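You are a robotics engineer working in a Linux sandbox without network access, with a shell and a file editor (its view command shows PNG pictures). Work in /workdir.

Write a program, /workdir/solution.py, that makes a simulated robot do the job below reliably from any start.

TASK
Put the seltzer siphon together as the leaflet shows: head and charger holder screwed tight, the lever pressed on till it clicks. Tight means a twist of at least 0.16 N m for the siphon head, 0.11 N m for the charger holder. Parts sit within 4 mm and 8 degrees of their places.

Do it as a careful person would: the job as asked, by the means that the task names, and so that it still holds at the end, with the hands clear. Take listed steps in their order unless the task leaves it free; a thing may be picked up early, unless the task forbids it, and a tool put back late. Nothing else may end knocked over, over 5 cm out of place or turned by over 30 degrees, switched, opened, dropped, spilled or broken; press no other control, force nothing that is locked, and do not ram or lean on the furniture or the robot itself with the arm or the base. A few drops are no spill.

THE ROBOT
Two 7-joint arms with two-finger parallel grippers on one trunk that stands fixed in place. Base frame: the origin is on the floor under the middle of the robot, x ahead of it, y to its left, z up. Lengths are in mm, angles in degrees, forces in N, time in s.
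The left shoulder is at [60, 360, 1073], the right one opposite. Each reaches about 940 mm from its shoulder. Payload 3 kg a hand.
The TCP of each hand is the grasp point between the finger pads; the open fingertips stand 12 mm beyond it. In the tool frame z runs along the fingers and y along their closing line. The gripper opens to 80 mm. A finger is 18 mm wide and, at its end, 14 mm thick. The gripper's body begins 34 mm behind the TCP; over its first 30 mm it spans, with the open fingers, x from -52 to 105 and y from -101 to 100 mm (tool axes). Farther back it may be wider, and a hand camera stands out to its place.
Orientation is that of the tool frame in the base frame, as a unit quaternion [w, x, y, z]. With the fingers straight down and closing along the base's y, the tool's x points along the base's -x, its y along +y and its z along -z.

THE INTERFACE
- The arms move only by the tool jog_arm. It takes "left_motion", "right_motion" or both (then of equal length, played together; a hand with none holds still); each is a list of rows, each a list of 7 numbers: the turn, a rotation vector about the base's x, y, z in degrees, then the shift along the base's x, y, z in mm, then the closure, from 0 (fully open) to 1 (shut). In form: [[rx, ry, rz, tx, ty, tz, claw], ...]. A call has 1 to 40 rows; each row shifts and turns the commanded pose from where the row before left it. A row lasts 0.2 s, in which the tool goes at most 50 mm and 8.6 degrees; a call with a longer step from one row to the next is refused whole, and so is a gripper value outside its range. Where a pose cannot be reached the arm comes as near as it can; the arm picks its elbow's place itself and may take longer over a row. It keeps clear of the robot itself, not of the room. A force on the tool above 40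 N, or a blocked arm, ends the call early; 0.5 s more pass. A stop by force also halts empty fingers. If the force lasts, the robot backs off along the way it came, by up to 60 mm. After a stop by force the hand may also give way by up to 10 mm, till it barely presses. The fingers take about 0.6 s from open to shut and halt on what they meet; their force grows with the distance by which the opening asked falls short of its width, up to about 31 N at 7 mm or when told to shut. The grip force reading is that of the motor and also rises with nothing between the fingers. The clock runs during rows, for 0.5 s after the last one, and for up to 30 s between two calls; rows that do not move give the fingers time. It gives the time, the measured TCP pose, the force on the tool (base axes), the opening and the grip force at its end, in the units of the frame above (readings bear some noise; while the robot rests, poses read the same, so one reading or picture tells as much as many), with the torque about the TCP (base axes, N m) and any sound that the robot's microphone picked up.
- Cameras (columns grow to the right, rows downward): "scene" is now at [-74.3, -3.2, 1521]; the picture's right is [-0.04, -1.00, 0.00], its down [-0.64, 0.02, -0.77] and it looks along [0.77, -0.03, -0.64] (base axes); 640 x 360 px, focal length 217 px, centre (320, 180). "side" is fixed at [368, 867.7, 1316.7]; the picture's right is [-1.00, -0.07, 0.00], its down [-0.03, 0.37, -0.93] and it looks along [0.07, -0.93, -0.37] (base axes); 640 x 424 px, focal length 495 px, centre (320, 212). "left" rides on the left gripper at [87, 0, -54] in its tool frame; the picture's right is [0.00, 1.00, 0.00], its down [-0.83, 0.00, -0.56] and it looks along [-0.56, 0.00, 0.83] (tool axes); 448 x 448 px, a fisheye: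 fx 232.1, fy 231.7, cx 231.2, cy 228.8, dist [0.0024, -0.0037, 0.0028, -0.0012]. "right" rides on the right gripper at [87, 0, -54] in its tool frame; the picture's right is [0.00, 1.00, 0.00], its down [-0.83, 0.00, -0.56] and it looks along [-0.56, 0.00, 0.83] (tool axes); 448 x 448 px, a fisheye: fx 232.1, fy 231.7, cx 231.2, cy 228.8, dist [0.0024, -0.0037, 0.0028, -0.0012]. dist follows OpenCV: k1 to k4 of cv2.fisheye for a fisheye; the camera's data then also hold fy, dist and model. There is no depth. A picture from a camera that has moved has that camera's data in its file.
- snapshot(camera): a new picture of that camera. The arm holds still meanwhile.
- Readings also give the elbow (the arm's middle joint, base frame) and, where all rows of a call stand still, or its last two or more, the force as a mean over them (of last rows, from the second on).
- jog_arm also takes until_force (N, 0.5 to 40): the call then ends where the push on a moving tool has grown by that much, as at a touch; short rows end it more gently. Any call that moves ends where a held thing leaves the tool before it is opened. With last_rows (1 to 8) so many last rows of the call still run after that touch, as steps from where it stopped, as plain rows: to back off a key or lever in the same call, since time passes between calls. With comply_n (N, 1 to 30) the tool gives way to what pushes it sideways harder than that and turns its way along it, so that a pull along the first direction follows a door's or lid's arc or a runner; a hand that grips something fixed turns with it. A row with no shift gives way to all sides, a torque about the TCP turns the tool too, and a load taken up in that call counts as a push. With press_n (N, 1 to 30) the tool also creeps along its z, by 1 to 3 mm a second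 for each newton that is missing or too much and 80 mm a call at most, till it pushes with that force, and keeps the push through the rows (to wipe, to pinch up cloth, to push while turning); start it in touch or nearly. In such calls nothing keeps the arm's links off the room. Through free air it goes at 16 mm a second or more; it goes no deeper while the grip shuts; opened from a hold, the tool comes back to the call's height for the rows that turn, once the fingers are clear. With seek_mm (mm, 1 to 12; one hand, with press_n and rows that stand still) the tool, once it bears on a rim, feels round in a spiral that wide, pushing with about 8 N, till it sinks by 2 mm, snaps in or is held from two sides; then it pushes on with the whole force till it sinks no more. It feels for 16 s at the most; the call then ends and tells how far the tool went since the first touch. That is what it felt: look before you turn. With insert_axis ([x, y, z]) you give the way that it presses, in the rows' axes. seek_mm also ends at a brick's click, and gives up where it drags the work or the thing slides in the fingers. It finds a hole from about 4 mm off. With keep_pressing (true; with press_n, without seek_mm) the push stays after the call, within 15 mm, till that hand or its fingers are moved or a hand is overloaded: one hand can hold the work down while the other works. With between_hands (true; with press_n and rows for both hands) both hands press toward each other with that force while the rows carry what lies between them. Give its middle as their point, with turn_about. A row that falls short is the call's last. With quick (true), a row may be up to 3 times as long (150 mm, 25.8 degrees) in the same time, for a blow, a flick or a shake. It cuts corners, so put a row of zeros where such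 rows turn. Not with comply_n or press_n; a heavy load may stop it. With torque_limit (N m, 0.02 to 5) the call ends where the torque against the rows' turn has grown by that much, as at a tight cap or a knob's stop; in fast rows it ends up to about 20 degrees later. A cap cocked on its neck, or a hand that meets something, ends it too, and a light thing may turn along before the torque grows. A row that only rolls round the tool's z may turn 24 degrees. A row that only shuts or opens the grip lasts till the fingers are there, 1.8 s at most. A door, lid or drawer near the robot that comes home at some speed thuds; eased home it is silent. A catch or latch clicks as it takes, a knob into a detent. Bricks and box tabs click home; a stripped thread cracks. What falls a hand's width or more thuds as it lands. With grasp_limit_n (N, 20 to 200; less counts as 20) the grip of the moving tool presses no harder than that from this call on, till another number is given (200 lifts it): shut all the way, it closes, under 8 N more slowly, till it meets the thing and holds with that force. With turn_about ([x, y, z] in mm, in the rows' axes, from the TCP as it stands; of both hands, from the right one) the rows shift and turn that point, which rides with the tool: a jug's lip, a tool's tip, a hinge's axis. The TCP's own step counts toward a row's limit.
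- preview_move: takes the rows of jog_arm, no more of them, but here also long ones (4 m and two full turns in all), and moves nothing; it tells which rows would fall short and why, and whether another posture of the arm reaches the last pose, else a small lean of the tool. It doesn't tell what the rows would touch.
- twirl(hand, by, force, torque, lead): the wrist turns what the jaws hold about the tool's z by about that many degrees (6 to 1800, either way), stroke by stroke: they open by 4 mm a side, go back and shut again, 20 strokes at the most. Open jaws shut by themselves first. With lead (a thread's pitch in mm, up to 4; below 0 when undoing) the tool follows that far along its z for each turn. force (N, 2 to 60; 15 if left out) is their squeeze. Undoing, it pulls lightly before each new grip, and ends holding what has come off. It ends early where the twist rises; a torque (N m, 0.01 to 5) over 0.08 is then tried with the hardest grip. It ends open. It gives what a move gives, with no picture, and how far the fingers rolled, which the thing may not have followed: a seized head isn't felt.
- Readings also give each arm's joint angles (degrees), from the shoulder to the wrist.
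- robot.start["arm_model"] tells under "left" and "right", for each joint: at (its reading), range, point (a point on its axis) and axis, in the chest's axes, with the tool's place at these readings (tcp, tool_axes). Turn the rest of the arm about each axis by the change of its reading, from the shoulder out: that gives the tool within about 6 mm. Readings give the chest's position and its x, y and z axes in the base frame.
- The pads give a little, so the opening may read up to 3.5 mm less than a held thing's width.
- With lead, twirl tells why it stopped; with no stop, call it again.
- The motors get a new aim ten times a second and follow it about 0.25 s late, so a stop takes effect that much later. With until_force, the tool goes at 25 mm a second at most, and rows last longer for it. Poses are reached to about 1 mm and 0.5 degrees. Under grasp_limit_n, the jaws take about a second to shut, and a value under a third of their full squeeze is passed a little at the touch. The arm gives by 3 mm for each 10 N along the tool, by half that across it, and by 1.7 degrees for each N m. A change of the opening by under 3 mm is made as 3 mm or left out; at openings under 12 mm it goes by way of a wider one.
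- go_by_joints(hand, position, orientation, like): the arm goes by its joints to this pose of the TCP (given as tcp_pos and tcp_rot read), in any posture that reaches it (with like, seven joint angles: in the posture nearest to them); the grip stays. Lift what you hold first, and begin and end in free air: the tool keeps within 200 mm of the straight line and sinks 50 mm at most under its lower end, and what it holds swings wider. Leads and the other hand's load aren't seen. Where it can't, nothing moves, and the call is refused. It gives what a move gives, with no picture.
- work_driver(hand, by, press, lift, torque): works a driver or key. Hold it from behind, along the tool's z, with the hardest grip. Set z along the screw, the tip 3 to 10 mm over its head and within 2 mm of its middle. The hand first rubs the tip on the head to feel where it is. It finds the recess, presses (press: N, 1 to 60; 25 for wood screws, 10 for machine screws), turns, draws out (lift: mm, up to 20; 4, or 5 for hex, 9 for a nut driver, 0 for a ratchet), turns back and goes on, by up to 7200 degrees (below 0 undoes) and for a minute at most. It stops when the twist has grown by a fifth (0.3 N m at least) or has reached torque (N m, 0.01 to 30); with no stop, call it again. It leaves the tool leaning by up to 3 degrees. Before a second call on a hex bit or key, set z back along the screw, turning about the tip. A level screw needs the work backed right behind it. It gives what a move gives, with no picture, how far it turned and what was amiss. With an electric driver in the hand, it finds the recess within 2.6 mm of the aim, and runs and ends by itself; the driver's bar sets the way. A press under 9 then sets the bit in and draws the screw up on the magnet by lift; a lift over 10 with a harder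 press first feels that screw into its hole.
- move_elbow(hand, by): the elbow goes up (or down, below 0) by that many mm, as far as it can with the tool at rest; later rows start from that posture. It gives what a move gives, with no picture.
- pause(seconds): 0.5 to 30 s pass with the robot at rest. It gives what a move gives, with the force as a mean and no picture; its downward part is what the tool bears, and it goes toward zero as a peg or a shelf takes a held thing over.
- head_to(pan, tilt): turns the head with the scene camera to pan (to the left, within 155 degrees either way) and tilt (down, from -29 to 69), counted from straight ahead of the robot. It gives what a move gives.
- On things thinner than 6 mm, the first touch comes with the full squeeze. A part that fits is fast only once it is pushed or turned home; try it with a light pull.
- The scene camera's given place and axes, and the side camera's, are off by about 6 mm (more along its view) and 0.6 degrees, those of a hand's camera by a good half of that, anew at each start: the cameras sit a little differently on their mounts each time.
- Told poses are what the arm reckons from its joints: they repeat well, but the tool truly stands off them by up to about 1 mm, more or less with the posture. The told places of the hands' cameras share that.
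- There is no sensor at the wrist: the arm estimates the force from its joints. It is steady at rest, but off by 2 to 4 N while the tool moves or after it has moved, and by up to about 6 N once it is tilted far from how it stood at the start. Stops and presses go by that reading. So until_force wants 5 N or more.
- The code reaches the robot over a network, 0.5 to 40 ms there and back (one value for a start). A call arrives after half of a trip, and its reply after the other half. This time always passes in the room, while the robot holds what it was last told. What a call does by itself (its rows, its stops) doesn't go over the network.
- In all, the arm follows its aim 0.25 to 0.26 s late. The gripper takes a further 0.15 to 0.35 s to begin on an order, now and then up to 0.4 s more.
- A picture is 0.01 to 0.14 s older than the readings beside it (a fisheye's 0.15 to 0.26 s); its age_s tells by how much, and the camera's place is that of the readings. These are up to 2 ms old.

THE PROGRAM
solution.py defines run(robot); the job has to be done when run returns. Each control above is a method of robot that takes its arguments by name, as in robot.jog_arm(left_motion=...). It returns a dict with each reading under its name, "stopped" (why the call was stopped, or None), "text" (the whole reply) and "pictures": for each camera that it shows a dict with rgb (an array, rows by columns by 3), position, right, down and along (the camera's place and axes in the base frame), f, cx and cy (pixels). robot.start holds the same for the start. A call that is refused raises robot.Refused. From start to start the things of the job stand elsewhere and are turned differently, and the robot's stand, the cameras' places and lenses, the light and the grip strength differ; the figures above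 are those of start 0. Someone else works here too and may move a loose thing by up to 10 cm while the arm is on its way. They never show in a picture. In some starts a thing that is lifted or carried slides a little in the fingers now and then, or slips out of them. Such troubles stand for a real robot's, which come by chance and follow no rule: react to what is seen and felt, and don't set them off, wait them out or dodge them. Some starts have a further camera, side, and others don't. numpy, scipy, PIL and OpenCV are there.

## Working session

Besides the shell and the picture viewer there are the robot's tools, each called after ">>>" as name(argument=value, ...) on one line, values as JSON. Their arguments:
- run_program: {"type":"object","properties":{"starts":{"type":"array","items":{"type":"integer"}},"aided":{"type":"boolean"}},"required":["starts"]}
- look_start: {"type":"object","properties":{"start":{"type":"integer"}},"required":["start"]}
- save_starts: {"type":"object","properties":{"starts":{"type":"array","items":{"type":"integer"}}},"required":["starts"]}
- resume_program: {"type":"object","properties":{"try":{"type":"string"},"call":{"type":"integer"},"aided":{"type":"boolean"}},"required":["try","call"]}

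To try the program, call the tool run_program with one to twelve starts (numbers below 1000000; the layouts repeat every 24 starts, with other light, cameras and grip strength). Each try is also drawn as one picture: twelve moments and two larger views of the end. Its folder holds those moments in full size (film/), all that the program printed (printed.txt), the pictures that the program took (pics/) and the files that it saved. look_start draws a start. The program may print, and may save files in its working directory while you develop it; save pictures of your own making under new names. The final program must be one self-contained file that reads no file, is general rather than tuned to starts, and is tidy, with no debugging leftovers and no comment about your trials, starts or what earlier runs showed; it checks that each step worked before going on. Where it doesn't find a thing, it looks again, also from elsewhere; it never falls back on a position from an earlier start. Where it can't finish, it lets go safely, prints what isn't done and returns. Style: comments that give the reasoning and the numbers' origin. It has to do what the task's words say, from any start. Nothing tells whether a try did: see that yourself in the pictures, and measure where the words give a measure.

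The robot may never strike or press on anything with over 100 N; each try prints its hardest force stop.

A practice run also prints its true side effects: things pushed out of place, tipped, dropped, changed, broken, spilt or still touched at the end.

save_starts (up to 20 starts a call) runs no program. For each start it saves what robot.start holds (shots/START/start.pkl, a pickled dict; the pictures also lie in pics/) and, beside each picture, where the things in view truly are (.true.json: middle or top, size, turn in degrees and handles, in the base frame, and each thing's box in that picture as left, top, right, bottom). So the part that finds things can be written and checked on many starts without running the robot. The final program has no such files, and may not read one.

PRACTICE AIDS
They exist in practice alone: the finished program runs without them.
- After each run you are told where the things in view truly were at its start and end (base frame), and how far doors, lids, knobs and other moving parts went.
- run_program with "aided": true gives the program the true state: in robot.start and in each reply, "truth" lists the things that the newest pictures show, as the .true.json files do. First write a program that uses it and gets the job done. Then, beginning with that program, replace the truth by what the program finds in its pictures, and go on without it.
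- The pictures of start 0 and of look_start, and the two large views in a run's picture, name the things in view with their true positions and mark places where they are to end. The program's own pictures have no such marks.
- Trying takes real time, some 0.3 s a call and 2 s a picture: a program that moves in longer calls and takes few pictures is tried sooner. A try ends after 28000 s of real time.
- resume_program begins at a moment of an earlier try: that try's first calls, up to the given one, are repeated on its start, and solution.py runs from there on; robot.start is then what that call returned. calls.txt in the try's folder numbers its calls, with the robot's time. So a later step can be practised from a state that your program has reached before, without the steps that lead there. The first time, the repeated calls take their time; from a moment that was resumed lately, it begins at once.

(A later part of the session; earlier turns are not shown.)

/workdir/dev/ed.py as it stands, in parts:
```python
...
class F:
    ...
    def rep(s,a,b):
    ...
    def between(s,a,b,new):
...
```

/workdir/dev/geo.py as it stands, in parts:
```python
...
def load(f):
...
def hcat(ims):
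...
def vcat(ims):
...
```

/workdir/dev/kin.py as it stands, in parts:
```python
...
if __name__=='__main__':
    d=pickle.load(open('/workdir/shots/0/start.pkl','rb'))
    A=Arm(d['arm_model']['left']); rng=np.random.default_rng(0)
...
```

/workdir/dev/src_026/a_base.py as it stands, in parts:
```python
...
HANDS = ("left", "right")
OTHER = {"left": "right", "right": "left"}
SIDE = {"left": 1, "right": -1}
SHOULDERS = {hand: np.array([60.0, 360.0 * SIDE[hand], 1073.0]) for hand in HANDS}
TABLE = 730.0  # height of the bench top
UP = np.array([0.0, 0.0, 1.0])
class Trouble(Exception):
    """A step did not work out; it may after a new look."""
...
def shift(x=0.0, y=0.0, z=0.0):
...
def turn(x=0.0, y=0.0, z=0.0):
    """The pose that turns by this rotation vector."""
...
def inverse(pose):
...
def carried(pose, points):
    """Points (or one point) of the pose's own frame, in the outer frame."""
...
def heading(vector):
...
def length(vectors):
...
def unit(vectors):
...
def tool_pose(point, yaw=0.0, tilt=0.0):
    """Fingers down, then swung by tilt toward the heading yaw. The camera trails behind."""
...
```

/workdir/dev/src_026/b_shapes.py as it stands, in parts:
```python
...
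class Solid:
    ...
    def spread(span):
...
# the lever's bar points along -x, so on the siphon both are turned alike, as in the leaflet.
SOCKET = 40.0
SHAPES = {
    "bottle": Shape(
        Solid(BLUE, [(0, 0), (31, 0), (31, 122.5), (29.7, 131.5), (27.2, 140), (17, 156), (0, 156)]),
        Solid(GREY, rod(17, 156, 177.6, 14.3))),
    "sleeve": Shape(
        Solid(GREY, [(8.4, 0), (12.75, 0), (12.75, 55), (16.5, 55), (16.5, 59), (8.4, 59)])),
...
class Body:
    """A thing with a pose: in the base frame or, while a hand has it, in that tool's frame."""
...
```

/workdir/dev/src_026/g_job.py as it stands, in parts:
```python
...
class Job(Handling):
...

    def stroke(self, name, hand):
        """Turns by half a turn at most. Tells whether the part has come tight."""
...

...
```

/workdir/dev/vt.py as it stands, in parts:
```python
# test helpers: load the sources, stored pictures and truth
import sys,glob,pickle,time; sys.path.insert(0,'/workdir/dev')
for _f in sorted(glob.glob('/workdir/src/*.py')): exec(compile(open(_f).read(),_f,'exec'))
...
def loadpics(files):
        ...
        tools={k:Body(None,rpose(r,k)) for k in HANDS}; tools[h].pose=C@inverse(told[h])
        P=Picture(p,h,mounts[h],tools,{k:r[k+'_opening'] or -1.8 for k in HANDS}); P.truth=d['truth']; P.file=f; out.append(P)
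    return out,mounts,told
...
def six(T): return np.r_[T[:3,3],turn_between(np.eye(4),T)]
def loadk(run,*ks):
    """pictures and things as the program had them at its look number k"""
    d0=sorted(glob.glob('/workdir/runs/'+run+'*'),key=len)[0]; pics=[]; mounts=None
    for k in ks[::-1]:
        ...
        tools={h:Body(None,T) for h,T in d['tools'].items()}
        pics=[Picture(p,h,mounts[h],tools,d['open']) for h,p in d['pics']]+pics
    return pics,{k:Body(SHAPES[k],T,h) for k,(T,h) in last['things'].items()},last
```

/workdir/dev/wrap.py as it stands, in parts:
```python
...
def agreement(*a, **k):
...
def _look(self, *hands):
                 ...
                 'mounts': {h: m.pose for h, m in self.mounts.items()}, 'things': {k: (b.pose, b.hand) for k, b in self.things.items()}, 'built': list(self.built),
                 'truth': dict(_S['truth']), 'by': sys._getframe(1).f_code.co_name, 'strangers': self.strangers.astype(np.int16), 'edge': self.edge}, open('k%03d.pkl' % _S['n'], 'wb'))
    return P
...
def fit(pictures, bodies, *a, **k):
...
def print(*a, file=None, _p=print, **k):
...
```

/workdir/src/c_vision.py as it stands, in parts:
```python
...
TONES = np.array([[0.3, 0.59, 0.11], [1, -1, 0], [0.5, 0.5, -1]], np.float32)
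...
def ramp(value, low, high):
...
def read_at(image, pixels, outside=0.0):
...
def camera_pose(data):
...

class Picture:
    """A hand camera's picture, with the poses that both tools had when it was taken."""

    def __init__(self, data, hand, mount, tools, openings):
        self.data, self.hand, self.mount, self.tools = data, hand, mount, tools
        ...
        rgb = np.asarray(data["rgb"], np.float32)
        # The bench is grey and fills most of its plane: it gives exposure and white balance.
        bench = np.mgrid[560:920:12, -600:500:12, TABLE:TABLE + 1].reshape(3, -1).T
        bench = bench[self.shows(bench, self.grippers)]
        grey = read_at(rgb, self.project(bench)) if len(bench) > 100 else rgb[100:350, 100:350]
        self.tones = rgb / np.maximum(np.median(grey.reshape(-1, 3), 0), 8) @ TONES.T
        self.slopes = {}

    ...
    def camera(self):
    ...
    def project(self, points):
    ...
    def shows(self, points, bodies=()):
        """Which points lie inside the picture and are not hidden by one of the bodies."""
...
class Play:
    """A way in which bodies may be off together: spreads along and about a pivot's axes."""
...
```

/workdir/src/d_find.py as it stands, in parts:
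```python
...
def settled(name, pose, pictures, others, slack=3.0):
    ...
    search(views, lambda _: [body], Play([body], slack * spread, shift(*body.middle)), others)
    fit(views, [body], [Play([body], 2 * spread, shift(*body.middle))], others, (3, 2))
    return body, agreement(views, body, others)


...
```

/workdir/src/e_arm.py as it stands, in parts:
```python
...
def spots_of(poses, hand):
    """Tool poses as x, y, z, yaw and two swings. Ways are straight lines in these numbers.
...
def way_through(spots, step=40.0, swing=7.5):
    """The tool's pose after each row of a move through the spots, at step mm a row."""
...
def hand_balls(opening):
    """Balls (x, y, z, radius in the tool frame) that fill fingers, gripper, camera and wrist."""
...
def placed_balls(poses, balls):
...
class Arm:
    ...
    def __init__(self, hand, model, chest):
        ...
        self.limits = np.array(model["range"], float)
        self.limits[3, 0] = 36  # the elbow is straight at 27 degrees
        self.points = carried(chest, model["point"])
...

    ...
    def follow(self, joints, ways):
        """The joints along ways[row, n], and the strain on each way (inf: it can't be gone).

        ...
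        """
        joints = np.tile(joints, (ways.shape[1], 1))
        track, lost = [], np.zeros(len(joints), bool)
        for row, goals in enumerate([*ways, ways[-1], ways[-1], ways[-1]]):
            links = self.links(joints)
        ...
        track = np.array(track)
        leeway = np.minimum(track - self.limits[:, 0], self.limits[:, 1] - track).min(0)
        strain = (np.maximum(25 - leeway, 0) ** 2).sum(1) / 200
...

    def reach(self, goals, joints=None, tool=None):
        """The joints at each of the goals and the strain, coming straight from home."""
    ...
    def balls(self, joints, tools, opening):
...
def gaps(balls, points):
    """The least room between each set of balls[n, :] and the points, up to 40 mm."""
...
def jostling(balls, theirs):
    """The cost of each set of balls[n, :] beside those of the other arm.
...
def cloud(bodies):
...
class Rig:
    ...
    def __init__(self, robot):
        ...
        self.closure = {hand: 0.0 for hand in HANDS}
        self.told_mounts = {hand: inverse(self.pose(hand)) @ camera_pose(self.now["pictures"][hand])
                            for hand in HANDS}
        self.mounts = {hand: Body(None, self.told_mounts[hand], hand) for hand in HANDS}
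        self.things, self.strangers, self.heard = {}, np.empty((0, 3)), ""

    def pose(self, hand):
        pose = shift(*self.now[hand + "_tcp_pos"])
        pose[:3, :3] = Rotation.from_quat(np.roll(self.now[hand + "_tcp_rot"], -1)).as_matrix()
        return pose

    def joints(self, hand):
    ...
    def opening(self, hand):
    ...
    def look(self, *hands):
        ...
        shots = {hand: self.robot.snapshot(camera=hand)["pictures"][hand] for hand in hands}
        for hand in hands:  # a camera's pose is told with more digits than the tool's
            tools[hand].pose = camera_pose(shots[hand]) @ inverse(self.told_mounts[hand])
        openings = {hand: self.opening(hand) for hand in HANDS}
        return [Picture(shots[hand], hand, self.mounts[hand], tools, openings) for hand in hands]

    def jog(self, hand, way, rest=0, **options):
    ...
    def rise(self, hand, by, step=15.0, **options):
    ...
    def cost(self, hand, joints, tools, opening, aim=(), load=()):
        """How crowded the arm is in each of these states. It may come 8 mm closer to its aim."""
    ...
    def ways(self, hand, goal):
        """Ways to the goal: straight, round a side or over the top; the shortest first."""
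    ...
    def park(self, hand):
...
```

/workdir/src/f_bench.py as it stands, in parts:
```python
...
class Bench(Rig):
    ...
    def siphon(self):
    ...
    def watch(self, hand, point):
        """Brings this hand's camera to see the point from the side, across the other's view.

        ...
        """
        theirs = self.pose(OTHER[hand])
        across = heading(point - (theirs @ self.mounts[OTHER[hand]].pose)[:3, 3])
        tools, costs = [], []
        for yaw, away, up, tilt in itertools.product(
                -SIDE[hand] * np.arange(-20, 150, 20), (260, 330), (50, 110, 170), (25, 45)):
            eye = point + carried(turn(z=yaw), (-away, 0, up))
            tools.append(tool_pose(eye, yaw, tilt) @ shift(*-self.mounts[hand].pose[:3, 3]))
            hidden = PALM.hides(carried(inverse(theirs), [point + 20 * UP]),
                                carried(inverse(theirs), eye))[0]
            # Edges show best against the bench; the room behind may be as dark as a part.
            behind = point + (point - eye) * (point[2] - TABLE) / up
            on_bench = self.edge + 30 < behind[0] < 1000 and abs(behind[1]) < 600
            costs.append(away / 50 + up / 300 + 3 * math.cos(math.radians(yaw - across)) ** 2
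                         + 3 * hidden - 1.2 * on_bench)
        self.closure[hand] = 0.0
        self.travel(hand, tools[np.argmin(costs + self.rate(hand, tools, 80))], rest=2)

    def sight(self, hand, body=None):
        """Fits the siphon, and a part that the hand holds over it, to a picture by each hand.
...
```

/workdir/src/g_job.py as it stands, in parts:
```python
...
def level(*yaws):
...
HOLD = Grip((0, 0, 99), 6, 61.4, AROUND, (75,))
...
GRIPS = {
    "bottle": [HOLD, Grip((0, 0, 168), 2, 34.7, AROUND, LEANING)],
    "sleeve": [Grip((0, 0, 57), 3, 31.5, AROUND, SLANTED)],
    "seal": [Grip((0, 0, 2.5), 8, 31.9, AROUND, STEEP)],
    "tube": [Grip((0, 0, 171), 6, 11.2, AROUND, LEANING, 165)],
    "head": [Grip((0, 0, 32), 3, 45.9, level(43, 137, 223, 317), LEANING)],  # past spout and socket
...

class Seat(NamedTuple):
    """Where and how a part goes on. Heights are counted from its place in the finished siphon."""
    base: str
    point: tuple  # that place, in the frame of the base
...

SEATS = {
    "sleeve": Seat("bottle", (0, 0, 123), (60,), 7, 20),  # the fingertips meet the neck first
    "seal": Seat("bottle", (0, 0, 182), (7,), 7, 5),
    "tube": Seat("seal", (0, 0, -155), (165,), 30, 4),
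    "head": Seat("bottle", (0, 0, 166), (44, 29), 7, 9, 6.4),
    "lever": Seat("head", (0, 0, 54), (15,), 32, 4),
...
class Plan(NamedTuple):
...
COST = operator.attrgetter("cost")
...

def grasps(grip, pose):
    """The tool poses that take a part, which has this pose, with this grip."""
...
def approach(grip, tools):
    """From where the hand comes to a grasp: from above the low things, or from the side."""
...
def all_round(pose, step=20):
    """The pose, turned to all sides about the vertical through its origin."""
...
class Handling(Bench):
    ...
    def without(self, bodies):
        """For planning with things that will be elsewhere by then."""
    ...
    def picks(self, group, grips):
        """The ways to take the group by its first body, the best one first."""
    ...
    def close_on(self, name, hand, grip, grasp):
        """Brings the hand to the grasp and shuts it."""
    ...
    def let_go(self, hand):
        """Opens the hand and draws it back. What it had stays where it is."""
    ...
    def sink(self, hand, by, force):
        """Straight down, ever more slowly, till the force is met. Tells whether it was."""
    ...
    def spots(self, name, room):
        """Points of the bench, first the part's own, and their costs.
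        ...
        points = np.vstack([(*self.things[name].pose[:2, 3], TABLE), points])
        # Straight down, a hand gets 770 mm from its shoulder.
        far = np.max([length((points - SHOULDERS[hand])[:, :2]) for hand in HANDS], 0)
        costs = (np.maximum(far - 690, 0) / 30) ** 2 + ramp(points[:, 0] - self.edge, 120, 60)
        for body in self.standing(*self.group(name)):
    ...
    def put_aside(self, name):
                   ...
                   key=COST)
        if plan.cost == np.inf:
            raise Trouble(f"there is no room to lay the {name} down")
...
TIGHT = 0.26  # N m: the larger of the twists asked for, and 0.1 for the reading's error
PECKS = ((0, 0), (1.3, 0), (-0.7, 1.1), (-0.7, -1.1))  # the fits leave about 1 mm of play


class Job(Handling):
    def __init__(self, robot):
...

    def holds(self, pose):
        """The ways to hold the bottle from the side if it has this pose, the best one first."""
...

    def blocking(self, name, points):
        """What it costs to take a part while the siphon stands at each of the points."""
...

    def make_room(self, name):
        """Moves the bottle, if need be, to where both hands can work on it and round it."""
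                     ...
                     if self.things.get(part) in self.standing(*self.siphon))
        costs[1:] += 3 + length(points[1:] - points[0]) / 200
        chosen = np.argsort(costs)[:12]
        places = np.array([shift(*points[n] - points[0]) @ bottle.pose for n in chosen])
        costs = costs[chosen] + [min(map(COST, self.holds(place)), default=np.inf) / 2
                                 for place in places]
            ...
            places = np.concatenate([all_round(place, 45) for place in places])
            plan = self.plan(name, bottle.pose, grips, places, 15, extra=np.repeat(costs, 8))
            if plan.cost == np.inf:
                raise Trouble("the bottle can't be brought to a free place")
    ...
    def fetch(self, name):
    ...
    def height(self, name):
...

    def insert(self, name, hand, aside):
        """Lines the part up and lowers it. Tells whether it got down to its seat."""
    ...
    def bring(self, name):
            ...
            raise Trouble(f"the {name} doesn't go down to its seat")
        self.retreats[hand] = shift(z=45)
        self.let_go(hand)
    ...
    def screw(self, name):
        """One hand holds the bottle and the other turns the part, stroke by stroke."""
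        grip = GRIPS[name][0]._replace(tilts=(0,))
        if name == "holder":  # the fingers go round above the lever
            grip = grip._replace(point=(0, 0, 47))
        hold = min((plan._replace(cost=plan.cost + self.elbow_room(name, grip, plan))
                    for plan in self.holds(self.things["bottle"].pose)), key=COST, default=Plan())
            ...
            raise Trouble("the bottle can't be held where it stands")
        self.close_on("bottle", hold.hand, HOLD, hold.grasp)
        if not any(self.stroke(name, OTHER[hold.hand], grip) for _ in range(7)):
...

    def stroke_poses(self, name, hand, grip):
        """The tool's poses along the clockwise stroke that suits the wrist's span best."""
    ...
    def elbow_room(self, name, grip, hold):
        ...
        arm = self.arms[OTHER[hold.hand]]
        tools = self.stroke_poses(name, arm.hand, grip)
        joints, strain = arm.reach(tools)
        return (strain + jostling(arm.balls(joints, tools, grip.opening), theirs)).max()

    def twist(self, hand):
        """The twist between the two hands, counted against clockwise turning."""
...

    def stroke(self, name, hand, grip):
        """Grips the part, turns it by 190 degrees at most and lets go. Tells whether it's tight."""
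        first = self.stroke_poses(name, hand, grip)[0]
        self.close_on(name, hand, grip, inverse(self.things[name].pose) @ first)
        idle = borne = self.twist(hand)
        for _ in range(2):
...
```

```bash
cd /workdir; cp -r src dev/src_029; cat dev/ed.py; cat > /tmp/e.py <<'E'
import sys; sys.path.insert(0,'/workdir/dev')
from ed import F
with F('src/c_vision.py') as f:
    f.rep('''def __init__(self, data, hand, mount, tools, openings):''','''def __init__(self, data, hand, mount, tools, openings, grey):''')
    f.rep('''        # The bench is grey and fills most of its plane: it gives exposure and white balance.
''','''        # The bench is grey and fills most of its plane: it gives exposure and white balance.
        # Seen more flatly than 20 degrees it mirrors the room; then the last grey has to do.
''')
    f.rep('''        bench = bench[self.shows(bench, self.grippers)]
        grey = read_at(rgb, self.project(bench)) if len(bench) > 100 else rgb[100:350, 100:350]
        self.tones = rgb / np.maximum(np.median(grey.reshape(-1, 3), 0), 8) @ TONES.T
''','''        bench = bench[unit(self.camera[:3, 3] - bench)[:, 2] > 0.34]
        bench = bench[self.shows(bench, self.grippers)]
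        self.grey = np.median(read_at(rgb, self.project(bench)), 0) if len(bench) > 200 else grey
        self.tones = rgb / np.maximum(self.grey, 8, dtype=np.float32) @ TONES.T
''')
    f.rep('''class Picture:''','''# Where the hand cameras are said to sit, in the tool frame.
MOUNT = camera_pose({"position": (87, 0, -54), "right": (0, 1, 0), "down": (-0.83, 0, -0.56),
                     "along": (-0.56, 0, 0.83)})


class Picture:''')
with F('src/e_arm.py') as f:
    f.rep('''        self.told_mounts = {hand: inverse(self.pose(hand)) @ camera_pose(self.now["pictures"][hand])
                            for hand in HANDS}
        self.mounts = {hand: Body(None, self.told_mounts[hand], hand) for hand in HANDS}
''','''        self.mounts = {hand: Body(None, MOUNT, hand) for hand in HANDS}
        self.greys = {hand: np.median(self.now["pictures"][hand]["rgb"], (0, 1)) for hand in HANDS}
        self.misread = {hand: np.zeros(3) for hand in HANDS}
''')
    f.rep('''        pose = shift(*self.now[hand + "_tcp_pos"])
''','''        pose = shift(*self.now[hand + "_tcp_pos"] - self.misread[hand])
''')
    f.rep('''        for hand in hands:  # a camera's pose is told with more digits than the tool's
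            tools[hand].pose = camera_pose(shots[hand]) @ inverse(self.told_mounts[hand])
        openings = {hand: self.opening(hand) for hand in HANDS}
        return [Picture(shots[hand], hand, self.mounts[hand], tools, openings) for hand in hands]
''','''        openings, pictures = {hand: self.opening(hand) for hand in HANDS}, []
        for hand, shot in shots.items():
            # The camera's place is the steadier reading: the tool's is off it by a millimetre.
            tools[hand].pose = camera_pose(shot) @ inverse(MOUNT)
            self.misread[hand] += (self.pose(hand) - tools[hand].pose)[:3, 3]
            pictures.append(Picture(shot, hand, self.mounts[hand], tools, openings, self.greys[hand]))
            self.greys[hand] = pictures[-1].grey
        return pictures
''')
with F('src/d_find.py') as f:
    f.rep('''    fit(views, [body], [Play([body], 2 * spread, shift(*body.middle))], others, (3, 2))
''','''    # In a flat view, the arm's small error in height would pass for a large one in distance.
    spread[2] = 0.3
    fit(views, [body], [Play([body], 2 * spread, shift(*body.middle))], others, (3, 2))
''')
    f.rep('''    return body, agreement(views, body, others)
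''','''    score = agreement(views, body, others)
    body.pose[2, 3] = pose[2, 3]
    return body, score
''')
with F('src/b_shapes.py') as f:
    f.rep('SOCKET = 40.0','SOCKET = 39.6')
with F('dev/vt.py') as f:
    f.rep("or -1.8 for k in HANDS})","or -1.8 for k in HANDS},np.array([90,85,82.]))")
    f.rep("tools,d['open']) for","tools,d['open'],d.get('greys',{}).get(h,np.array([90,85,82.]))) for")
with F('dev/wrap.py') as f:
    f.rep("'edge': self.edge}","'edge': self.edge, 'greys': dict(self.greys), 'now': {k: v for k, v in self.now.items() if k not in ('pictures', 'truth')}}")
E
python3 /tmp/e.py; cd dev; python3 - <<'E'
from vt import *
print(six(MOUNT))
st=pickle.load(open('/workdir/shots/5/start.pkl','rb')); print([k for k in st]); print(st['text'][:100])
E
grep -n "no free way" -B8 -A8 ../runs/029_start5/log.txt | cut -c1-200; cat replay.py
```

```text
# tiny editing helpers: with F('src/x.py') as f: f.rep(a,b); f.between(a,b,new)
class F:
    def __init__(s,p): s.p='/workdir/'+p; s.s=open(s.p).read()
    def __enter__(s): return s
    def __exit__(s,t,*a):
        if t is None: open(s.p,'w').write(s.s)
    def rep(s,a,b):
        assert s.s.count(a)==1,(s.s.count(a),a)
        s.s=s.s.replace(a,b)
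    def between(s,a,b,new):
        i=s.s.index(a); j=s.s.index(b,i+1) if b else len(s.s); s.s=s.s[:i]+new+s.s[j:]
[ 87.     0.   -54.   -26.64 -26.64  87.11]
['stopped', 'text', 'time', 'left_tcp_pos', 'left_tcp_rot', 'left_contact_force', 'left_moment', 'left_opening', 'left_grip_force', 'left_joint angles', 'left_elbow', 'right_tcp_pos', 'right_tcp_rot', 'right_contact_force', 'right_moment', 'right_opening', 'right_grip_force', 'right_joint angles', 'right_elbow', 'chest position', 'chest axes', 'head pan, tilt', 'pictures', 'arm_model']
time: 0.0
left_tcp_pos: [479.4, 215.2, 1069.2]
left_tcp_rot: [0.0, 0.001, 1.0, 0.0]
left_contact_for
35-c121 t198    ! r stopped in row 17 (right hand): the force on the tool changed by as much as was asked; the commanded pose now   F [-2.0, 1.8, -0.2] 
36-c121 t202  sank [np.float64(5.9)] at [764.9  -3.2 935.   36.2  -0.1 -12.5] op 45.9
37-c125 t205  sight k30 bottle err[-0.5 -0.2 -0.2] |  [0.87]
38-c125 t205  inspect head err[-0.6 -0.7  0.7] dyaw -0.1 True off [0.4 0.1 5.7] turn 1.0 [0.8]
39-c129 t215  confirm k31 r bottle err[-1.4 -2.5 -0.2] [0.59]
40-c135 t225  confirm k32 l head err[ 0.4 -0.8  0.7] dyaw 0.2 [0.85]
41-c144 t244  stroke head turned 190 tight False z 982.3 [0.09, 0.15]
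42-c144 t244  stroke head turned 190 tight None z 982.3 
43:c144 t244 PRINT head: no free way for the left hand
44-c170 t300 survey k40 missing [] edge 538.0 strangers 16233 bottle err[ 0.5 -0.9 -0.2]; rack@[787.4 161.5 730. ]; peg@[661.9  46.1 730. ]; head err[ 0.  -0.8  0. ] dyaw 0.2; holder err[ 0.  -1.5 -0.
45-c172 t308  confirm k41 r bottle err[-1.8 -1.6 -0.2] [0.6]
46-c178 t318  confirm k42 l head err[-0.4 -1.1  0. ] dyaw -1.0 [0.86]
47-c187 t335  stroke head turned 380 tight False z 980.2 [-0.1, 0.04]
48-c189 t342  confirm k43 l head err[ 0.1 -1.   0.3] dyaw 0.5 [0.87]
49-c198 t359  stroke head turned 570 tight False z 978.3 [-0.06, -0.04]
50-c200 t367  confirm k44 l head err[-0.4 -0.3 -0.4] dyaw -0.5 [0.87]
51-c206 t377    ! l stopped in row 28 (left hand): the torque grew by the amount asked; the commanded pose is now the measured one  F [2.6, 3.3, 3.8] 
# replays sight() offline:  replay.py run k ...
from vt import *
class Off(Job):
    def __init__(s,run,k):
        s.pics,s.things,s.d=loadk(run,k); s.built=s.d['built']; s.mounts={p.hand:p.mount for p in s.pics}
    def look(s,*h): return s.pics
    def pose(s,h): return s.pics[0].tools[h].pose
if __name__=='__main__':
  ims=[]
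  for k in sys.argv[2:]:
    J=Off(sys.argv[1],int(k)); h=J.pics[0].hand; b=(J.held(h) or [None])[0]
    try: J.sight(h,b)
    except Trouble as e: print(e)
    if b:
        n=next(n for n in J.things if J.things[n] is b); T=J.pose(h)@b.pose
        print(k,n,'lean %.1f'%lean(T),J.d['truth'].get(n,{}).get('tilt'),(T-J.seat(n))[:3,3],[round(float(agreement([P],b,J.things.values())),2) for P in J.pics])
    for P in J.pics:
        c=P.project(carried(P.pose_of(b),(0,0,10))) if b else P.project(J.things['bottle'].pose[:3,3]+[0,0,200])
        ims.append(draw(P,list(J.things.values()),size=330,centre=c,half=45*232/length(P.camera[:3,3]-J.things['bottle'].pose[:3,3]-[0,0,200]),text=k))
  grid(ims,4)
```

```bash
cd /workdir/dev; cat > state.py <<'E'
# a Job in the state of a run at call c with things from look k (no robot)
from vt import *
import re,ast
def reading(run,c):
    d=sorted(glob.glob('/workdir/runs/'+run+'*'),key=len)[0]; last=None
    for l in open(d+'/reads.txt'):
        if int(l.split()[0])<=c: last=l
    r={}
    for h in HANDS:
        for k in ('tcp_pos','tcp_rot','joint angles','moment'): r[h+'_'+k]=ast.literal_eval(re.findall(h+'_'+k+r' (\[[^\]]*\])',last)[0])
        r[h+'_opening']=float(re.findall(h+r'_opening ([-\d.]+)',last)[0])
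    return r
class Fake:
    class Refused(Exception): pass
    def __init__(s): s.start=pickle.load(open('/workdir/shots/0/start.pkl','rb'))
def state(run,k,c):
    run=run.replace('s','_start'); J=Job(Fake()); J.pics,J.things,d=loadk(run,k)
    J.now=reading(run,c); J.built=d['built']; J.edge=d['edge']; J.strangers=d['strangers'].astype(float); J.d=d
    J.closure={h:1-J.opening(h)/80 for h in HANDS}; J.look=lambda *h: J.pics
    for P in J.pics: J.mounts[P.hand]=P.mount
    return J
E
cat > /tmp/a.py <<'E'
import sys; sys.path.insert(0,'/workdir/dev')
from state import *
J=state('029s5',32,144)
for c in (133,135,139,142,144): print(c,reading('029_start5',c)['left_joint angles'])
print(J.arms['left'].limits.T)
h='left'; name='head'; J.things['head'].pose=J.things['head'].pose@turn(z=-190)
grip=GRIPS[name][0]._replace(tilts=(0,)); first=J.stroke_poses(name,h,grip)[0]
goal=shift(*approach(grip,first))@first
print(spots_of([J.pose(h),goal],h))
way=J.ways(h,goal)[0]; arm=J.arms[h]
fine = way_through(spots_of([J.pose(h), *way], h), 21, 5)
track, strain = arm.follow(J.joints(h), fine[:, None]); print(track[::8,0],strain)
print(J.cost(h, track[:len(fine), 0], fine, 68, J.siphon, []))
E
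python3 /tmp/a.py
```

```text
133 [6.7, -19.5, -11.1, 136.2, -4.0, 63.1, -1.8]
135 [27.1, 59.5, 1.2, 38.9, -1.2, 81.8, 64.7]
139 [26.8, 59.5, 1.3, 45.1, -1.0, 75.4, 64.6]
142 [16.9, 62.2, 24.5, 43.8, -22.0, 77.6, -118.7]
144 [19.1, 63.4, 24.2, 34.2, -21.5, 85.3, -120.7]
[[-164.  -99. -164.   36. -164.  -33. -209.]
 [ 164.   99.  164.  174.  164.  179.  119.]]
[[ 765.1    -6.    982.3  -153.18   -0.19   -0.31]
 [ 763.63   -6.47  982.4    26.95   -0.     -0.  ]]
[[  19.05   63.07   23.95   34.77  -21.13   85.01 -117.1 ]
 [  19.6    61.82   21.17   36.58  -18.43   83.81  -88.68]
 [  20.45   60.75   18.12   38.    -15.63   82.8   -60.39]
 [  21.57   59.94   14.84   38.98  -12.77   82.06  -32.21]
 [  22.88   59.41   11.43   39.49   -9.86   81.63   -4.12]
 [  24.29   59.14    7.94   39.64   -6.88   81.47   23.91]
 [  25.72   59.02    4.44   39.61   -3.85   81.46   51.91]] [inf]
[0.   0.   0.   0.   0.   0.   0.   0.   0.   0.   0.   0.   0.   0.   0.   0.   0.   0.   0.   0.   0.   0.   0.   0.   0.   0.   0.   0.   0.   0.   0.   0.01 0.09
 0.2  0.3  0.36 0.36 0.3  0.2  0.09 0.01 0.   0.   0.   0.   0.   0.   0.   0.   0.  ]
```

```bash
cd /workdir/dev; grep -ho "strangers [0-9]*" ../runs/029_start*/log.txt | tr '\n' ' '; cat > /tmp/a.py <<'E'
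import sys; sys.path.insert(0,'/workdir/dev')
from state import *
ims=[]
for s in (5,):
    J=state('029s%d'%s,9,24)
    im=np.full((500,1200,3),255,np.uint8)
    f=lambda p:(int(500-p[1]),int(1000-p[0]))
    for p in J.strangers: cv2.circle(im,f(p),3,(180,180,180),-1)
    for n,b in J.things.items():
        for p in cloud([b])[:300]: cv2.circle(im,f(p),1,(200,0,0),-1)
    points,costs=J.spots('bottle',100)
    bl=sum(J.blocking(part, points) for part in SEATS)
    for p,c in zip(points,costs+bl):
        if c<60: cv2.putText(im,'%d'%c,f(p),0,.3,(0,0,255))
    print(costs[0],bl[0],bl.min())
    pics,_,_=loadk('029_start%d'%s,2,6)
    cv2.imwrite('v.png',vcat([im[:,100:1000],hcat([P.data['rgb'][:,:,::-1] for P in pics])]))
E
python3 /tmp/a.py
```

```text
strangers 21292 strangers 15297 strangers 14866 strangers 15209 strangers 18334 strangers 20933 strangers 20101 strangers 24503 strangers 16422 strangers 16233 strangers 18894 strangers 19947 strangers 20001 strangers 19407 12.186266378784214 10.553753563183042 5.488995031462716
```

View /workdir/dev/v.png

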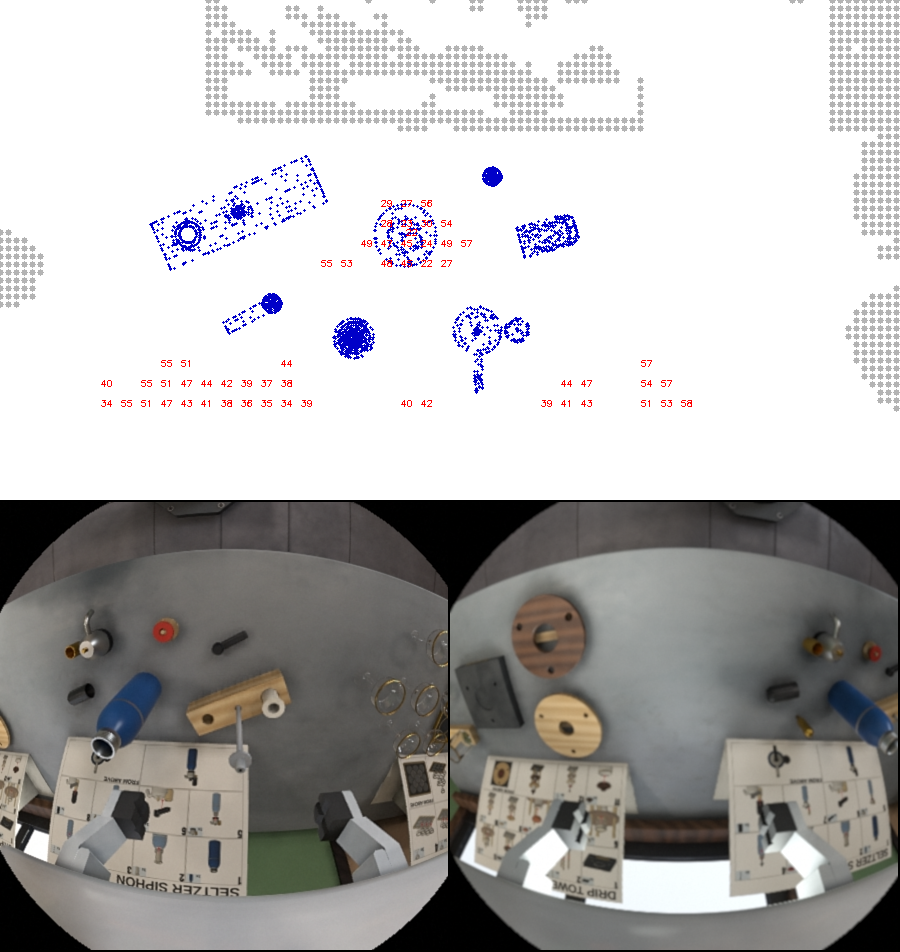

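```bash
cd /workdir; cat > /tmp/e.py <<'E'
import sys; sys.path.insert(0,'/workdir/dev')
from ed import F
with F('src/e_arm.py') as f:
    f.rep("self.limits[3, 0] = 36 ","self.limits[3, 0] = 33 ")
    f.rep('''        joints = np.tile(joints, (ways.shape[1], 1))
        track, lost = [], np.zeros(len(joints), bool)
''','''        # A joint that is near its end already may come back from there.
        low, high = np.minimum(self.limits[:, 0], joints - 6), np.maximum(self.limits[:, 1], joints + 6)
        joints = np.tile(joints, (ways.shape[1], 1))
        track, lost = [], np.zeros(len(joints), bool)
''')
    f.rep("np.minimum(track - self.limits[:, 0], self.limits[:, 1] - track).min(0)","np.minimum(track - low, high - track).min(0)")
with F('src/f_bench.py') as f:
    f.between('''        theirs = self.pose(OTHER[hand])
        across''','''        self.closure[hand] = 0.0''','''        theirs = self.pose(OTHER[hand])
        across = heading(point - carried(theirs, MOUNT[:3, 3]))
        gripper = placed_balls(shift(z=-40) @ theirs, hand_balls(0)[10:])  # it will come lower
        off_axis = point - self.things["bottle"].pose[:3, 3]
        tools, costs = [], []
        for yaw, away, up, tilt in itertools.product(
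                -SIDE[hand] * np.arange(-20, 150, 20), (260, 330), (50, 110, 170), (25, 45)):
            ahead = turn(z=yaw)[:3, 0]
            eye = point - away * ahead + up * UP
            tools.append(tool_pose(eye, yaw, tilt) @ shift(*-MOUNT[:3, 3]))
            hidden = (ramp(gaps(gripper, np.linspace(point, eye, 30)), 10, -10)
                      + ramp(off_axis @ ahead, 0.4 * SOCKET, SOCKET))
            # Edges show best against the bench; the room behind may be as dark as a part.
            behind = point + (point - eye) * (point[2] - TABLE) / up
            on_bench = self.edge + 30 < behind[0] < 1000 and abs(behind[1]) < 600
            costs.append(away / 50 + up / 300 + 3 * math.cos(math.radians(yaw - across)) ** 2
                         + 3 * hidden - 1.2 * on_bench)
''')
with F('src/g_job.py') as f:
    f.rep('''def grasps(grip, pose):''','''def stretch(points):
    """The cost of working over these points. Straight down, a hand gets 770 mm from its shoulder."""
    far = np.max([length((points - SHOULDERS[hand])[:, :2]) for hand in HANDS], 0)
    return (np.maximum(far - 690, 0) / 30) ** 2


def grasps(grip, pose):''')
    f.rep('''        # Straight down, a hand gets 770 mm from its shoulder.
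        far = np.max([length((points - SHOULDERS[hand])[:, :2]) for hand in HANDS], 0)
        costs = (np.maximum(far - 690, 0) / 30) ** 2 + ramp(''','''        costs = stretch(points) + ramp(''')
    f.rep('''PECKS = ((0, 0), (1.3, 0), (-0.7, 1.1), (-0.7, -1.1))  # the fits leave about 1 mm of play
''','''# Where a part is tried when it lands on a rim. The fits leave about 1 mm of play.
PECKS = [(0, 0), *1.6 * np.array(level(0, 120, 240, 60, 180, 300))[:, :2]]
''')
    f.rep('''    def make_room(self, name):''','''    def make_room(self, name, staying=0.0):''')
    f.rep('''        costs[1:] += 3 + length''','''        costs[0] += staying
        costs[1:] += 3 + length''')
    f.rep('''            plan = self.plan(name, bottle.pose, grips, places, 15, extra=np.repeat(costs, 8))
''','''            tops = places @ inverse(bottle.pose) @ self.siphon[-1].pose
            plan = self.plan(name, bottle.pose, grips, places, 15,
                             extra=np.repeat(costs, 8) + stretch(tops[:, :3, 3]) / 2)
''')
    f.between('''    def insert(self, name, hand, aside):''','''        self.retreats[hand] = shift(z=45)''','''    def insert(self, name, hand):
        """Lines the part up and lowers it to its seat."""
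        seat = SEATS[name]
        for stop in seat.stops:
            self.line_up(name, hand, 5)
            if self.rise(hand, stop - self.height(name), 4, until_force=8, rest=2):
                raise Trouble(f"the {name} met something above its seat")
        for aside in PECKS:
            self.line_up(name, hand, 1, aside)
            # The arm gives by 0.6 mm for each newton, so it aims that much lower.
            self.sink(hand, self.height(name) + 0.6 * seat.push + 3, seat.push)
            if self.height(name) < seat.let_go:
                return
            self.rise(hand, seat.stops[-1] - self.height(name), 8, rest=2)
        raise Trouble(f"the {name} doesn't go down to its seat")

    def bring(self, name):
        """Takes the part to its seat and lets go of it. Returns the hand, which is above it."""
        hand, body = self.fetch(name), self.things[name]
        self.watch(OTHER[hand], self.seat(name)[:3, 3] + SEATS[name].stops[0] * UP)
        above, self.heard = self.pose(hand), ""
        try:
            self.insert(name, hand)
        finally:
            self.retreats[hand] = shift(z=(above - self.pose(hand))[2, 3])
''')
    f.between('''        hold = min((plan._replace(cost=plan.cost + self.elbow_room''','''        self.close_on("bottle", hold.hand''','''        if self.best_hold(name, grip).cost == np.inf:
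            self.make_room("bottle", np.inf)
        hold = self.best_hold(name, grip)
        if hold.cost == np.inf:
            raise Trouble("the bottle can't be held where it stands")
''')
    f.rep('''    def stroke_poses(self''','''    def best_hold(self, name, grip):
        return min((plan._replace(cost=plan.cost + self.elbow_room(name, grip, plan))
                    for plan in self.holds(self.things["bottle"].pose)), key=COST, default=Plan())

    def stroke_poses(self''')
    f.rep('''        tools = self.stroke_poses(name, arm.hand, grip)
''','''        tools = self.stroke_poses(name, arm.hand, grip)
        tools = np.concatenate([tools, shift(*approach(grip, tools[0])) @ tools])
''')
E
python3 /tmp/e.py; python3 dev/build.py dev/wrap.py; cd dev; cat t12.py; cat par.sh; nproc
```

```text
# offline planning with the true poses
from t11 import *
def fakejob(n):
    J=Job(Fake(n)); J.things=true_bodies(truth(n)); J.now=dict(J.now)
    for h in HANDS:
        J.now[h+'_tcp_pos']=J.arms[h].home[:3,3]; J.now[h+'_tcp_rot']=[0,0,1,0]; J.now[h+'_joint angles']=J.arms[h].home_joints
    J.edge=min(b.pose[0,3] for b in J.things.values())-60 if n else 590
    J.edge=float(np.clip(J.edge,525,590))
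    pts=[np.array(t['centre'])+[30*np.cos(a),30*np.sin(a),z] for t in truth(n) if 'coupe' in t['name'] for a in np.arange(0,6.3,.5) for z in(-40,0,44)]
    J.strangers=np.reshape(pts,(-1,3)); return J
def say(p,pose): 
    if p.cost==np.inf: return 'INF'
    t=pose@p.grasp; return '%s%.0f/%d'%(p.hand[0],p.cost,round(np.degrees(np.arccos(min(1,-t[2,2])))))
if __name__=='__main__':
  for n in range(24)[int(sys.argv[1])::2]:
    J=fakejob(n); t=time.time(); out=[]
    def lift(name,plan): out.append('[%s %s->%s]'%(name,say(plan,J.things[name].pose),plan.place[:2,3].round()))
    def down(name,plan): J.things[name].pose=plan.place
    J.lift=lift; J.set_down=down; J.confirm=J.park=J.park_both=lambda *a:None
    try:
        J.make_room('bottle')
        for name in SEATS:
            body,l=J.things[name],SEATS[name].stops[0]+20; seats=all_round(J.seat(name),360 if name=='lever' else 20)
            p=J.plan(name,body.pose,GRIPS[name][:1],seats,l,J.siphon)
            d=J.detour(name,seats,l) if p.cost>12 else p
            if d.cost+3<p.cost: out.append(say(p,body.pose)); lift(name,d); down(name,d); p=J.plan(name,body.pose,GRIPS[name][:1],seats,l,J.siphon)
            out.append(name[:3]+' '+say(p,body.pose)); body.pose=seats[0] if p.place is None else p.place; J.built.append(name)
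            if name in('head','holder'): out.append('hold'+str([p.hand[0]+'%.0f'%p.cost for p in J.holds(J.things['bottle'].pose)[:1]]))
    except Trouble as e: out.append(str(e))
    print(n,'%ds'%(time.time()-t),*out,flush=True)
#!/bin/bash
cd /workdir/dev; export OMP_NUM_THREADS=1 OPENBLAS_NUM_THREADS=1
python3 $1 0 ${@:2} > /tmp/a.txt 2>&1 & python3 $1 1 ${@:2} > /tmp/b.txt 2>&1; wait; cat /tmp/a.txt /tmp/b.txt
2
```

```bash
cd /workdir/dev; python3 - <<'E'
from ed import F
with F('dev/t12.py') as f:
    f.rep("J.holds(J.things['bottle'].pose)[:1]]","[J.best_hold(name,GRIPS[name][0]._replace(tilts=(0,),point=(0,0,47 if name=='holder' else 32)))]]")
E
./par.sh t12.py | cut -c1-260
```

```text
0 8s [bottle r31/0->[650.  80.]] sle l2/24 sea r0/0 tub l0/12 hea r0/0 hold['r19'] lev r0/0 cha l1/24 INF [holder r10/24->[ 622. -140.]] hol r5/35 hold['r17']
2 2s sle l2/24 sea l0/0 tub r1/24 hea r1/12 hold['l21'] lev r2/24 cha r0/0 hol r5/35 hold['l17']
4 4s [bottle r17/0->[585. 120.]] sle l2/24 sea r0/12 tub l1/12 hea r0/0 hold['r22'] lev r0/0 cha r0/0 hol r5/35 hold['r17']
6 4s [bottle r35/12->[634. 180.]] sle l2/24 sea l0/0 tub l0/12 hea r1/12 hold['r20'] lev l2/24 cha l0/0 hol r8/24 hold['r17']
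8 8s [bottle r29/0->[649. -40.]] sle l2/12 sea l2/12 tub l0/12 hea r0/0 hold['r19'] lev r2/24 cha l0/12 INF [holder r9/24->[649. 208.]] hol l7/24 hold['r17']
10 4s [bottle r27/0->[643. 100.]] sle l3/24 sea r1/12 tub l3/35 hea r0/0 hold['r21'] INF [lever r1/12->[ 658. -115.]] lev r0/0 cha r0/12 hol r5/45 hold['r19']
12 2s sle l2/24 sea l0/0 tub l0/12 hea r1/12 hold['l20'] lev r1/12 cha l0/0 hol r11/24 hold['l17']
14 10s [bottle l27/0->[ 621. -140.]] sle l2/24 sea l0/0 tub l0/12 hea r0/0 hold['l21'] lev r5/24 cha l1/24 l22/12 [holder l5/0->[592.  60.]] hol l5/35 hold['l17']
16 3s [bottle r22/0->[585. -20.]] sle l2/12 sea l0/0 tub l0/0 hea r1/12 hold['rinf'] lev r0/0 cha l1/12 hol r5/35 hold['r17']
18 8s [bottle r24/0->[650.  60.]] sle l2/24 sea l0/0 tub l0/12 hea r0/0 hold['r19'] lev r0/0 cha r2/24 r84/12 [holder r6/12->[ 622. -120.]] hol r5/35 hold['r17']
20 3s [bottle l18/0->[650.  60.]] sle l2/24 sea r0/12 tub l0/0 hea r1/12 hold['l19'] lev r1/0 cha r0/0 hol r8/24 hold['r19']
22 9s [bottle r19/0->[627. 100.]] sle l2/24 sea r0/0 tub l1/24 hea r0/0 hold['r20'] lev r0/0 cha r0/0 r51/0 [holder r6/12->[647. -80.]] hol l5/35 hold['r17']
1 5s [bottle l20/0->[607. -80.]] sle l2/24 sea l0/0 tub l0/12 hea r0/0 hold['l21'] INF [lever r2/24->[592. 145.]] lev r0/0 cha r0/12 hol r8/24 hold['l20']
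3 2s sle l2/24 sea r0/0 tub l0/0 hea r0/0 hold['r19'] lev r0/0 cha r1/24 hol r5/45 hold['r17']
5 4s sle l2/24 sea r0/12 tub l1/12 hea r1/12 hold['r21'] INF [lever l1/0->[ 629. -140.]] lev l0/12 cha r2/24 hol r5/35 hold['l17']
7 14s [bottle r19/0->[ 620. -100.]] sle l2/12 sea l0/0 tub l0/12 hea r0/0 hold['l20'] lev r0/0 cha l0/12 INF [holder r5/12->[600. 160.]] hol l5/35 hold['l18']
9 4s [bottle r24/0->[613. 140.]] sle l2/24 sea r0/12 tub l1/24 hea r0/0 hold['r19'] lev r1/12 cha r0/0 hol r5/45 hold['r17']
11 3s [bottle r15/0->[649.   0.]] sle l2/12 sea l0/0 tub r0/12 hea r0/0 hold['l19'] lev r0/0 cha r0/0 hol r5/45 hold['l17']
13 9s [bottle r22/0->[ 596. -120.]] sle l2/24 sea l0/0 tub l0/0 hea r0/0 hold['l20'] lev l4/12 cha l0/0 r83/12 [holder r5/12->[576. 120.]] hol l5/35 hold['r17']
15 4s [bottle l23/0->[605.   0.]] sle l2/24 sea l0/0 tub l0/0 hea r0/0 hold['r19'] INF [lever r0/0->[ 605. -159.]] lev r0/0 cha r0/12 hol l6/35 hold['r19']
17 4s [bottle l22/0->[650. -40.]] sle l2/24 sea r0/0 tub r0/12 hea r0/0 hold['r20'] lev r3/12 cha l1/12 hol r5/35 hold['r17']
19 9s [bottle r22/0->[595. 120.]] sle l2/24 sea r0/0 tub l0/12 hea r0/0 hold['r19'] lev l0/12 cha r0/0 INF [holder r6/24->[ 615. -120.]] hol r5/35 hold['r17']
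21 8s [bottle r39/0->[708. -60.]] sle l2/24 sea l0/0 tub l0/12 hea l0/0 hold['l19'] lev l5/24 cha r1/24 r23/12 [holder r5/12->[648. 120.]] hol l5/35 hold['l17']
23 3s [bottle r34/0->[645. 160.]] sle l2/12 sea r0/12 tub l0/0 hea r1/12 hold['r22'] lev r1/12 cha r0/0 hol r6/35 hold['r20']
```

```bash
cd /workdir; cat > /tmp/e.py <<'E'
import sys; sys.path.insert(0,'/workdir/dev')
from ed import F
with F('src/g_job.py') as f:
    f.rep('''

class Seat(NamedTuple):''','''# For screwing the hand is upright, and on the holder the fingers go round above the lever.
SCREW_GRIPS = {"head": GRIPS["head"][0]._replace(tilts=(0,)),
               "holder": GRIPS["holder"][0]._replace(tilts=(0,), point=(0, 0, 47))}


class Seat(NamedTuple):''')
    f.between('''    def holds(self, pose):''','''    def blocking''','''    def hold_for(self, name, place):
        """The best way to hold the bottle at this place while the other hand screws the part."""
        seat, best = place @ inverse(self.things["bottle"].pose) @ self.seat(name), Plan()
        with self.without(self.siphon):
            holds = self.picks([Body(SHAPES["bottle"], place)], [HOLD])
        for hold in holds:
            if hold.cost < best.cost:
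                arm, tool = self.arms[hold.hand], place @ hold.grasp
                holding = arm.balls(arm.reach(tool[None])[0][0], tool, HOLD.width)
                arm = self.arms[OTHER[hold.hand]]
                tools = stroke_poses(name, arm.hand, seat)
                tools = np.concatenate([tools, shift(z=45) @ tools])
                joints, cost = arm.reach(tools)
                cost += jostling(arm.balls(joints, tools, SCREW_GRIPS[name].opening), holding)
                best = min(best, hold._replace(cost=hold.cost + cost.max()), key=COST)
        return best

''')
    f.between('''        costs = costs[chosen] + [min(map''','''            if plan.cost == np.inf:''','''        screwed = "holder" if "holder" in self.built else "head"
        costs = costs[chosen] + [self.hold_for(screwed, place).cost / 2 for place in places]
        if chosen[costs.argmin()] != 0:
            grips = GRIPS[name][:2 if len(self.built) == 1 else 1]  # the neck is free only at first
            turns = 1 if screwed == "holder" else 8  # the holder stands off the bottle's axis
            places = np.concatenate([all_round(place, 360 // turns) for place in places])
            plan = self.plan(name, bottle.pose, grips, places, 15, extra=np.repeat(costs, turns))
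''')
    f.between('''        grip = GRIPS[name][0]._replace(tilts=(0,))
        if name == "holder"''','''    def twist(self''','''        bottle = self.things["bottle"]
        if self.hold_for(name, bottle.pose).cost == np.inf:
            self.make_room("bottle", staying=np.inf)
        hold = self.hold_for(name, bottle.pose)
        if hold.cost == np.inf:
            raise Trouble("the bottle can't be held where it stands")
        self.close_on("bottle", hold.hand, HOLD, hold.grasp)
        if not any(self.stroke(name, OTHER[hold.hand]) for _ in range(7)):
            raise Trouble(f"the {name} doesn't get tight")
        self.park(OTHER[hold.hand])
        self.let_go(hold.hand)

''')
    f.rep('''    def stroke(self, name, hand, grip):''','''    def stroke(self, name, hand):''')
    f.rep('''        first = self.stroke_poses(name, hand, grip)[0]
        self.close_on(name, hand, grip, inverse(self.things[name].pose) @ first)
''','''        grip, pose = SCREW_GRIPS[name], self.things[name].pose
        self.close_on(name, hand, grip, inverse(pose) @ stroke_poses(name, hand, pose)[0])
''')
    f.rep('''class Job(Handling):''','''def stroke_poses(name, hand, pose):
    """The tool's poses along the clockwise stroke that suits the wrist's span best."""
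    tools = grasps(SCREW_GRIPS[name], pose)
    middle = heading(pose[:3, 3] - SHOULDERS[hand]) - 45 * SIDE[hand]
    first = tools[abs(spots_of(tools, hand)[:, 3] - middle - 95).argmin()]
    return np.array([first @ turn(z=by) for by in np.linspace(0, 190, 7)])


class Job(Handling):''')
with F('dev/t12.py') as f:
    f.rep("J.best_hold(name,GRIPS[name][0]._replace(tilts=(0,),point=(0,0,47 if name=='holder' else 32)))","J.hold_for(name,J.things['bottle'].pose)")
E
python3 /tmp/e.py; python3 dev/build.py dev/wrap.py; cd dev; ./par.sh t12.py | sed -E 's/sle.*hea [lr][0-9\/]* //; s/\] (INF|lev).*hold/] hold/' | cut -c1-160
```

```text
0 9s [bottle r31/0->[650.  80.]] hold['r19'] hold['r17']
2 3s hold['l20'] hold['l17']
4 4s [bottle r19/0->[585. 140.]] hold['r20'] hold['r18']
6 4s [bottle r30/12->[634. 180.]] hold['r20'] hold['r17']
8 8s [bottle r30/0->[649. -40.]] hold['r19'] hold['r17']
10 4s [bottle r27/0->[643. 100.]] hold['l19'] hold['r19']
12 2s hold['l20'] hold['l17']
14 10s [bottle l26/0->[ 621. -160.]] hold['l20'] hold['l17']
16 3s [bottle r25/0->[725.  40.]] hold['r18'] hold['r17']
18 9s [bottle r24/0->[650.  60.]] hold['r19'] hold['r17']
20 4s [bottle l19/0->[650.  60.]] hold['l19'] hold['r19']
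22 9s [bottle r20/0->[627. 100.]] hold['r20'] hold['r17']
1 5s [bottle l22/0->[607. 140.]] hold['r20'] hold['l19']
3 3s hold['r19'] hold['r17']
5 4s hold['r20'] hold['l17']
7 13s [bottle r20/0->[ 620. -100.]] hold['r20'] hold['l18']
9 4s [bottle r24/0->[613. 160.]] hold['r20'] hold['r17']
11 4s [bottle r16/0->[649.   0.]] hold['l19'] hold['l17']
13 9s [bottle r25/0->[ 616. -120.]] hold['l20'] hold['r17']
15 5s [bottle l24/0->[605.   0.]] hold['r19'] hold['r19']
17 4s [bottle l22/0->[650. -60.]] hold['l19'] hold['r17']
19 10s [bottle r23/0->[595. 120.]] hold['r20'] hold['r17']
21 10s [bottle r36/0->[708. -80.]] hold['r19'] hold['l17']
23 3s [bottle r34/12->[645. 180.]] hold['r20'] hold['r18']
```

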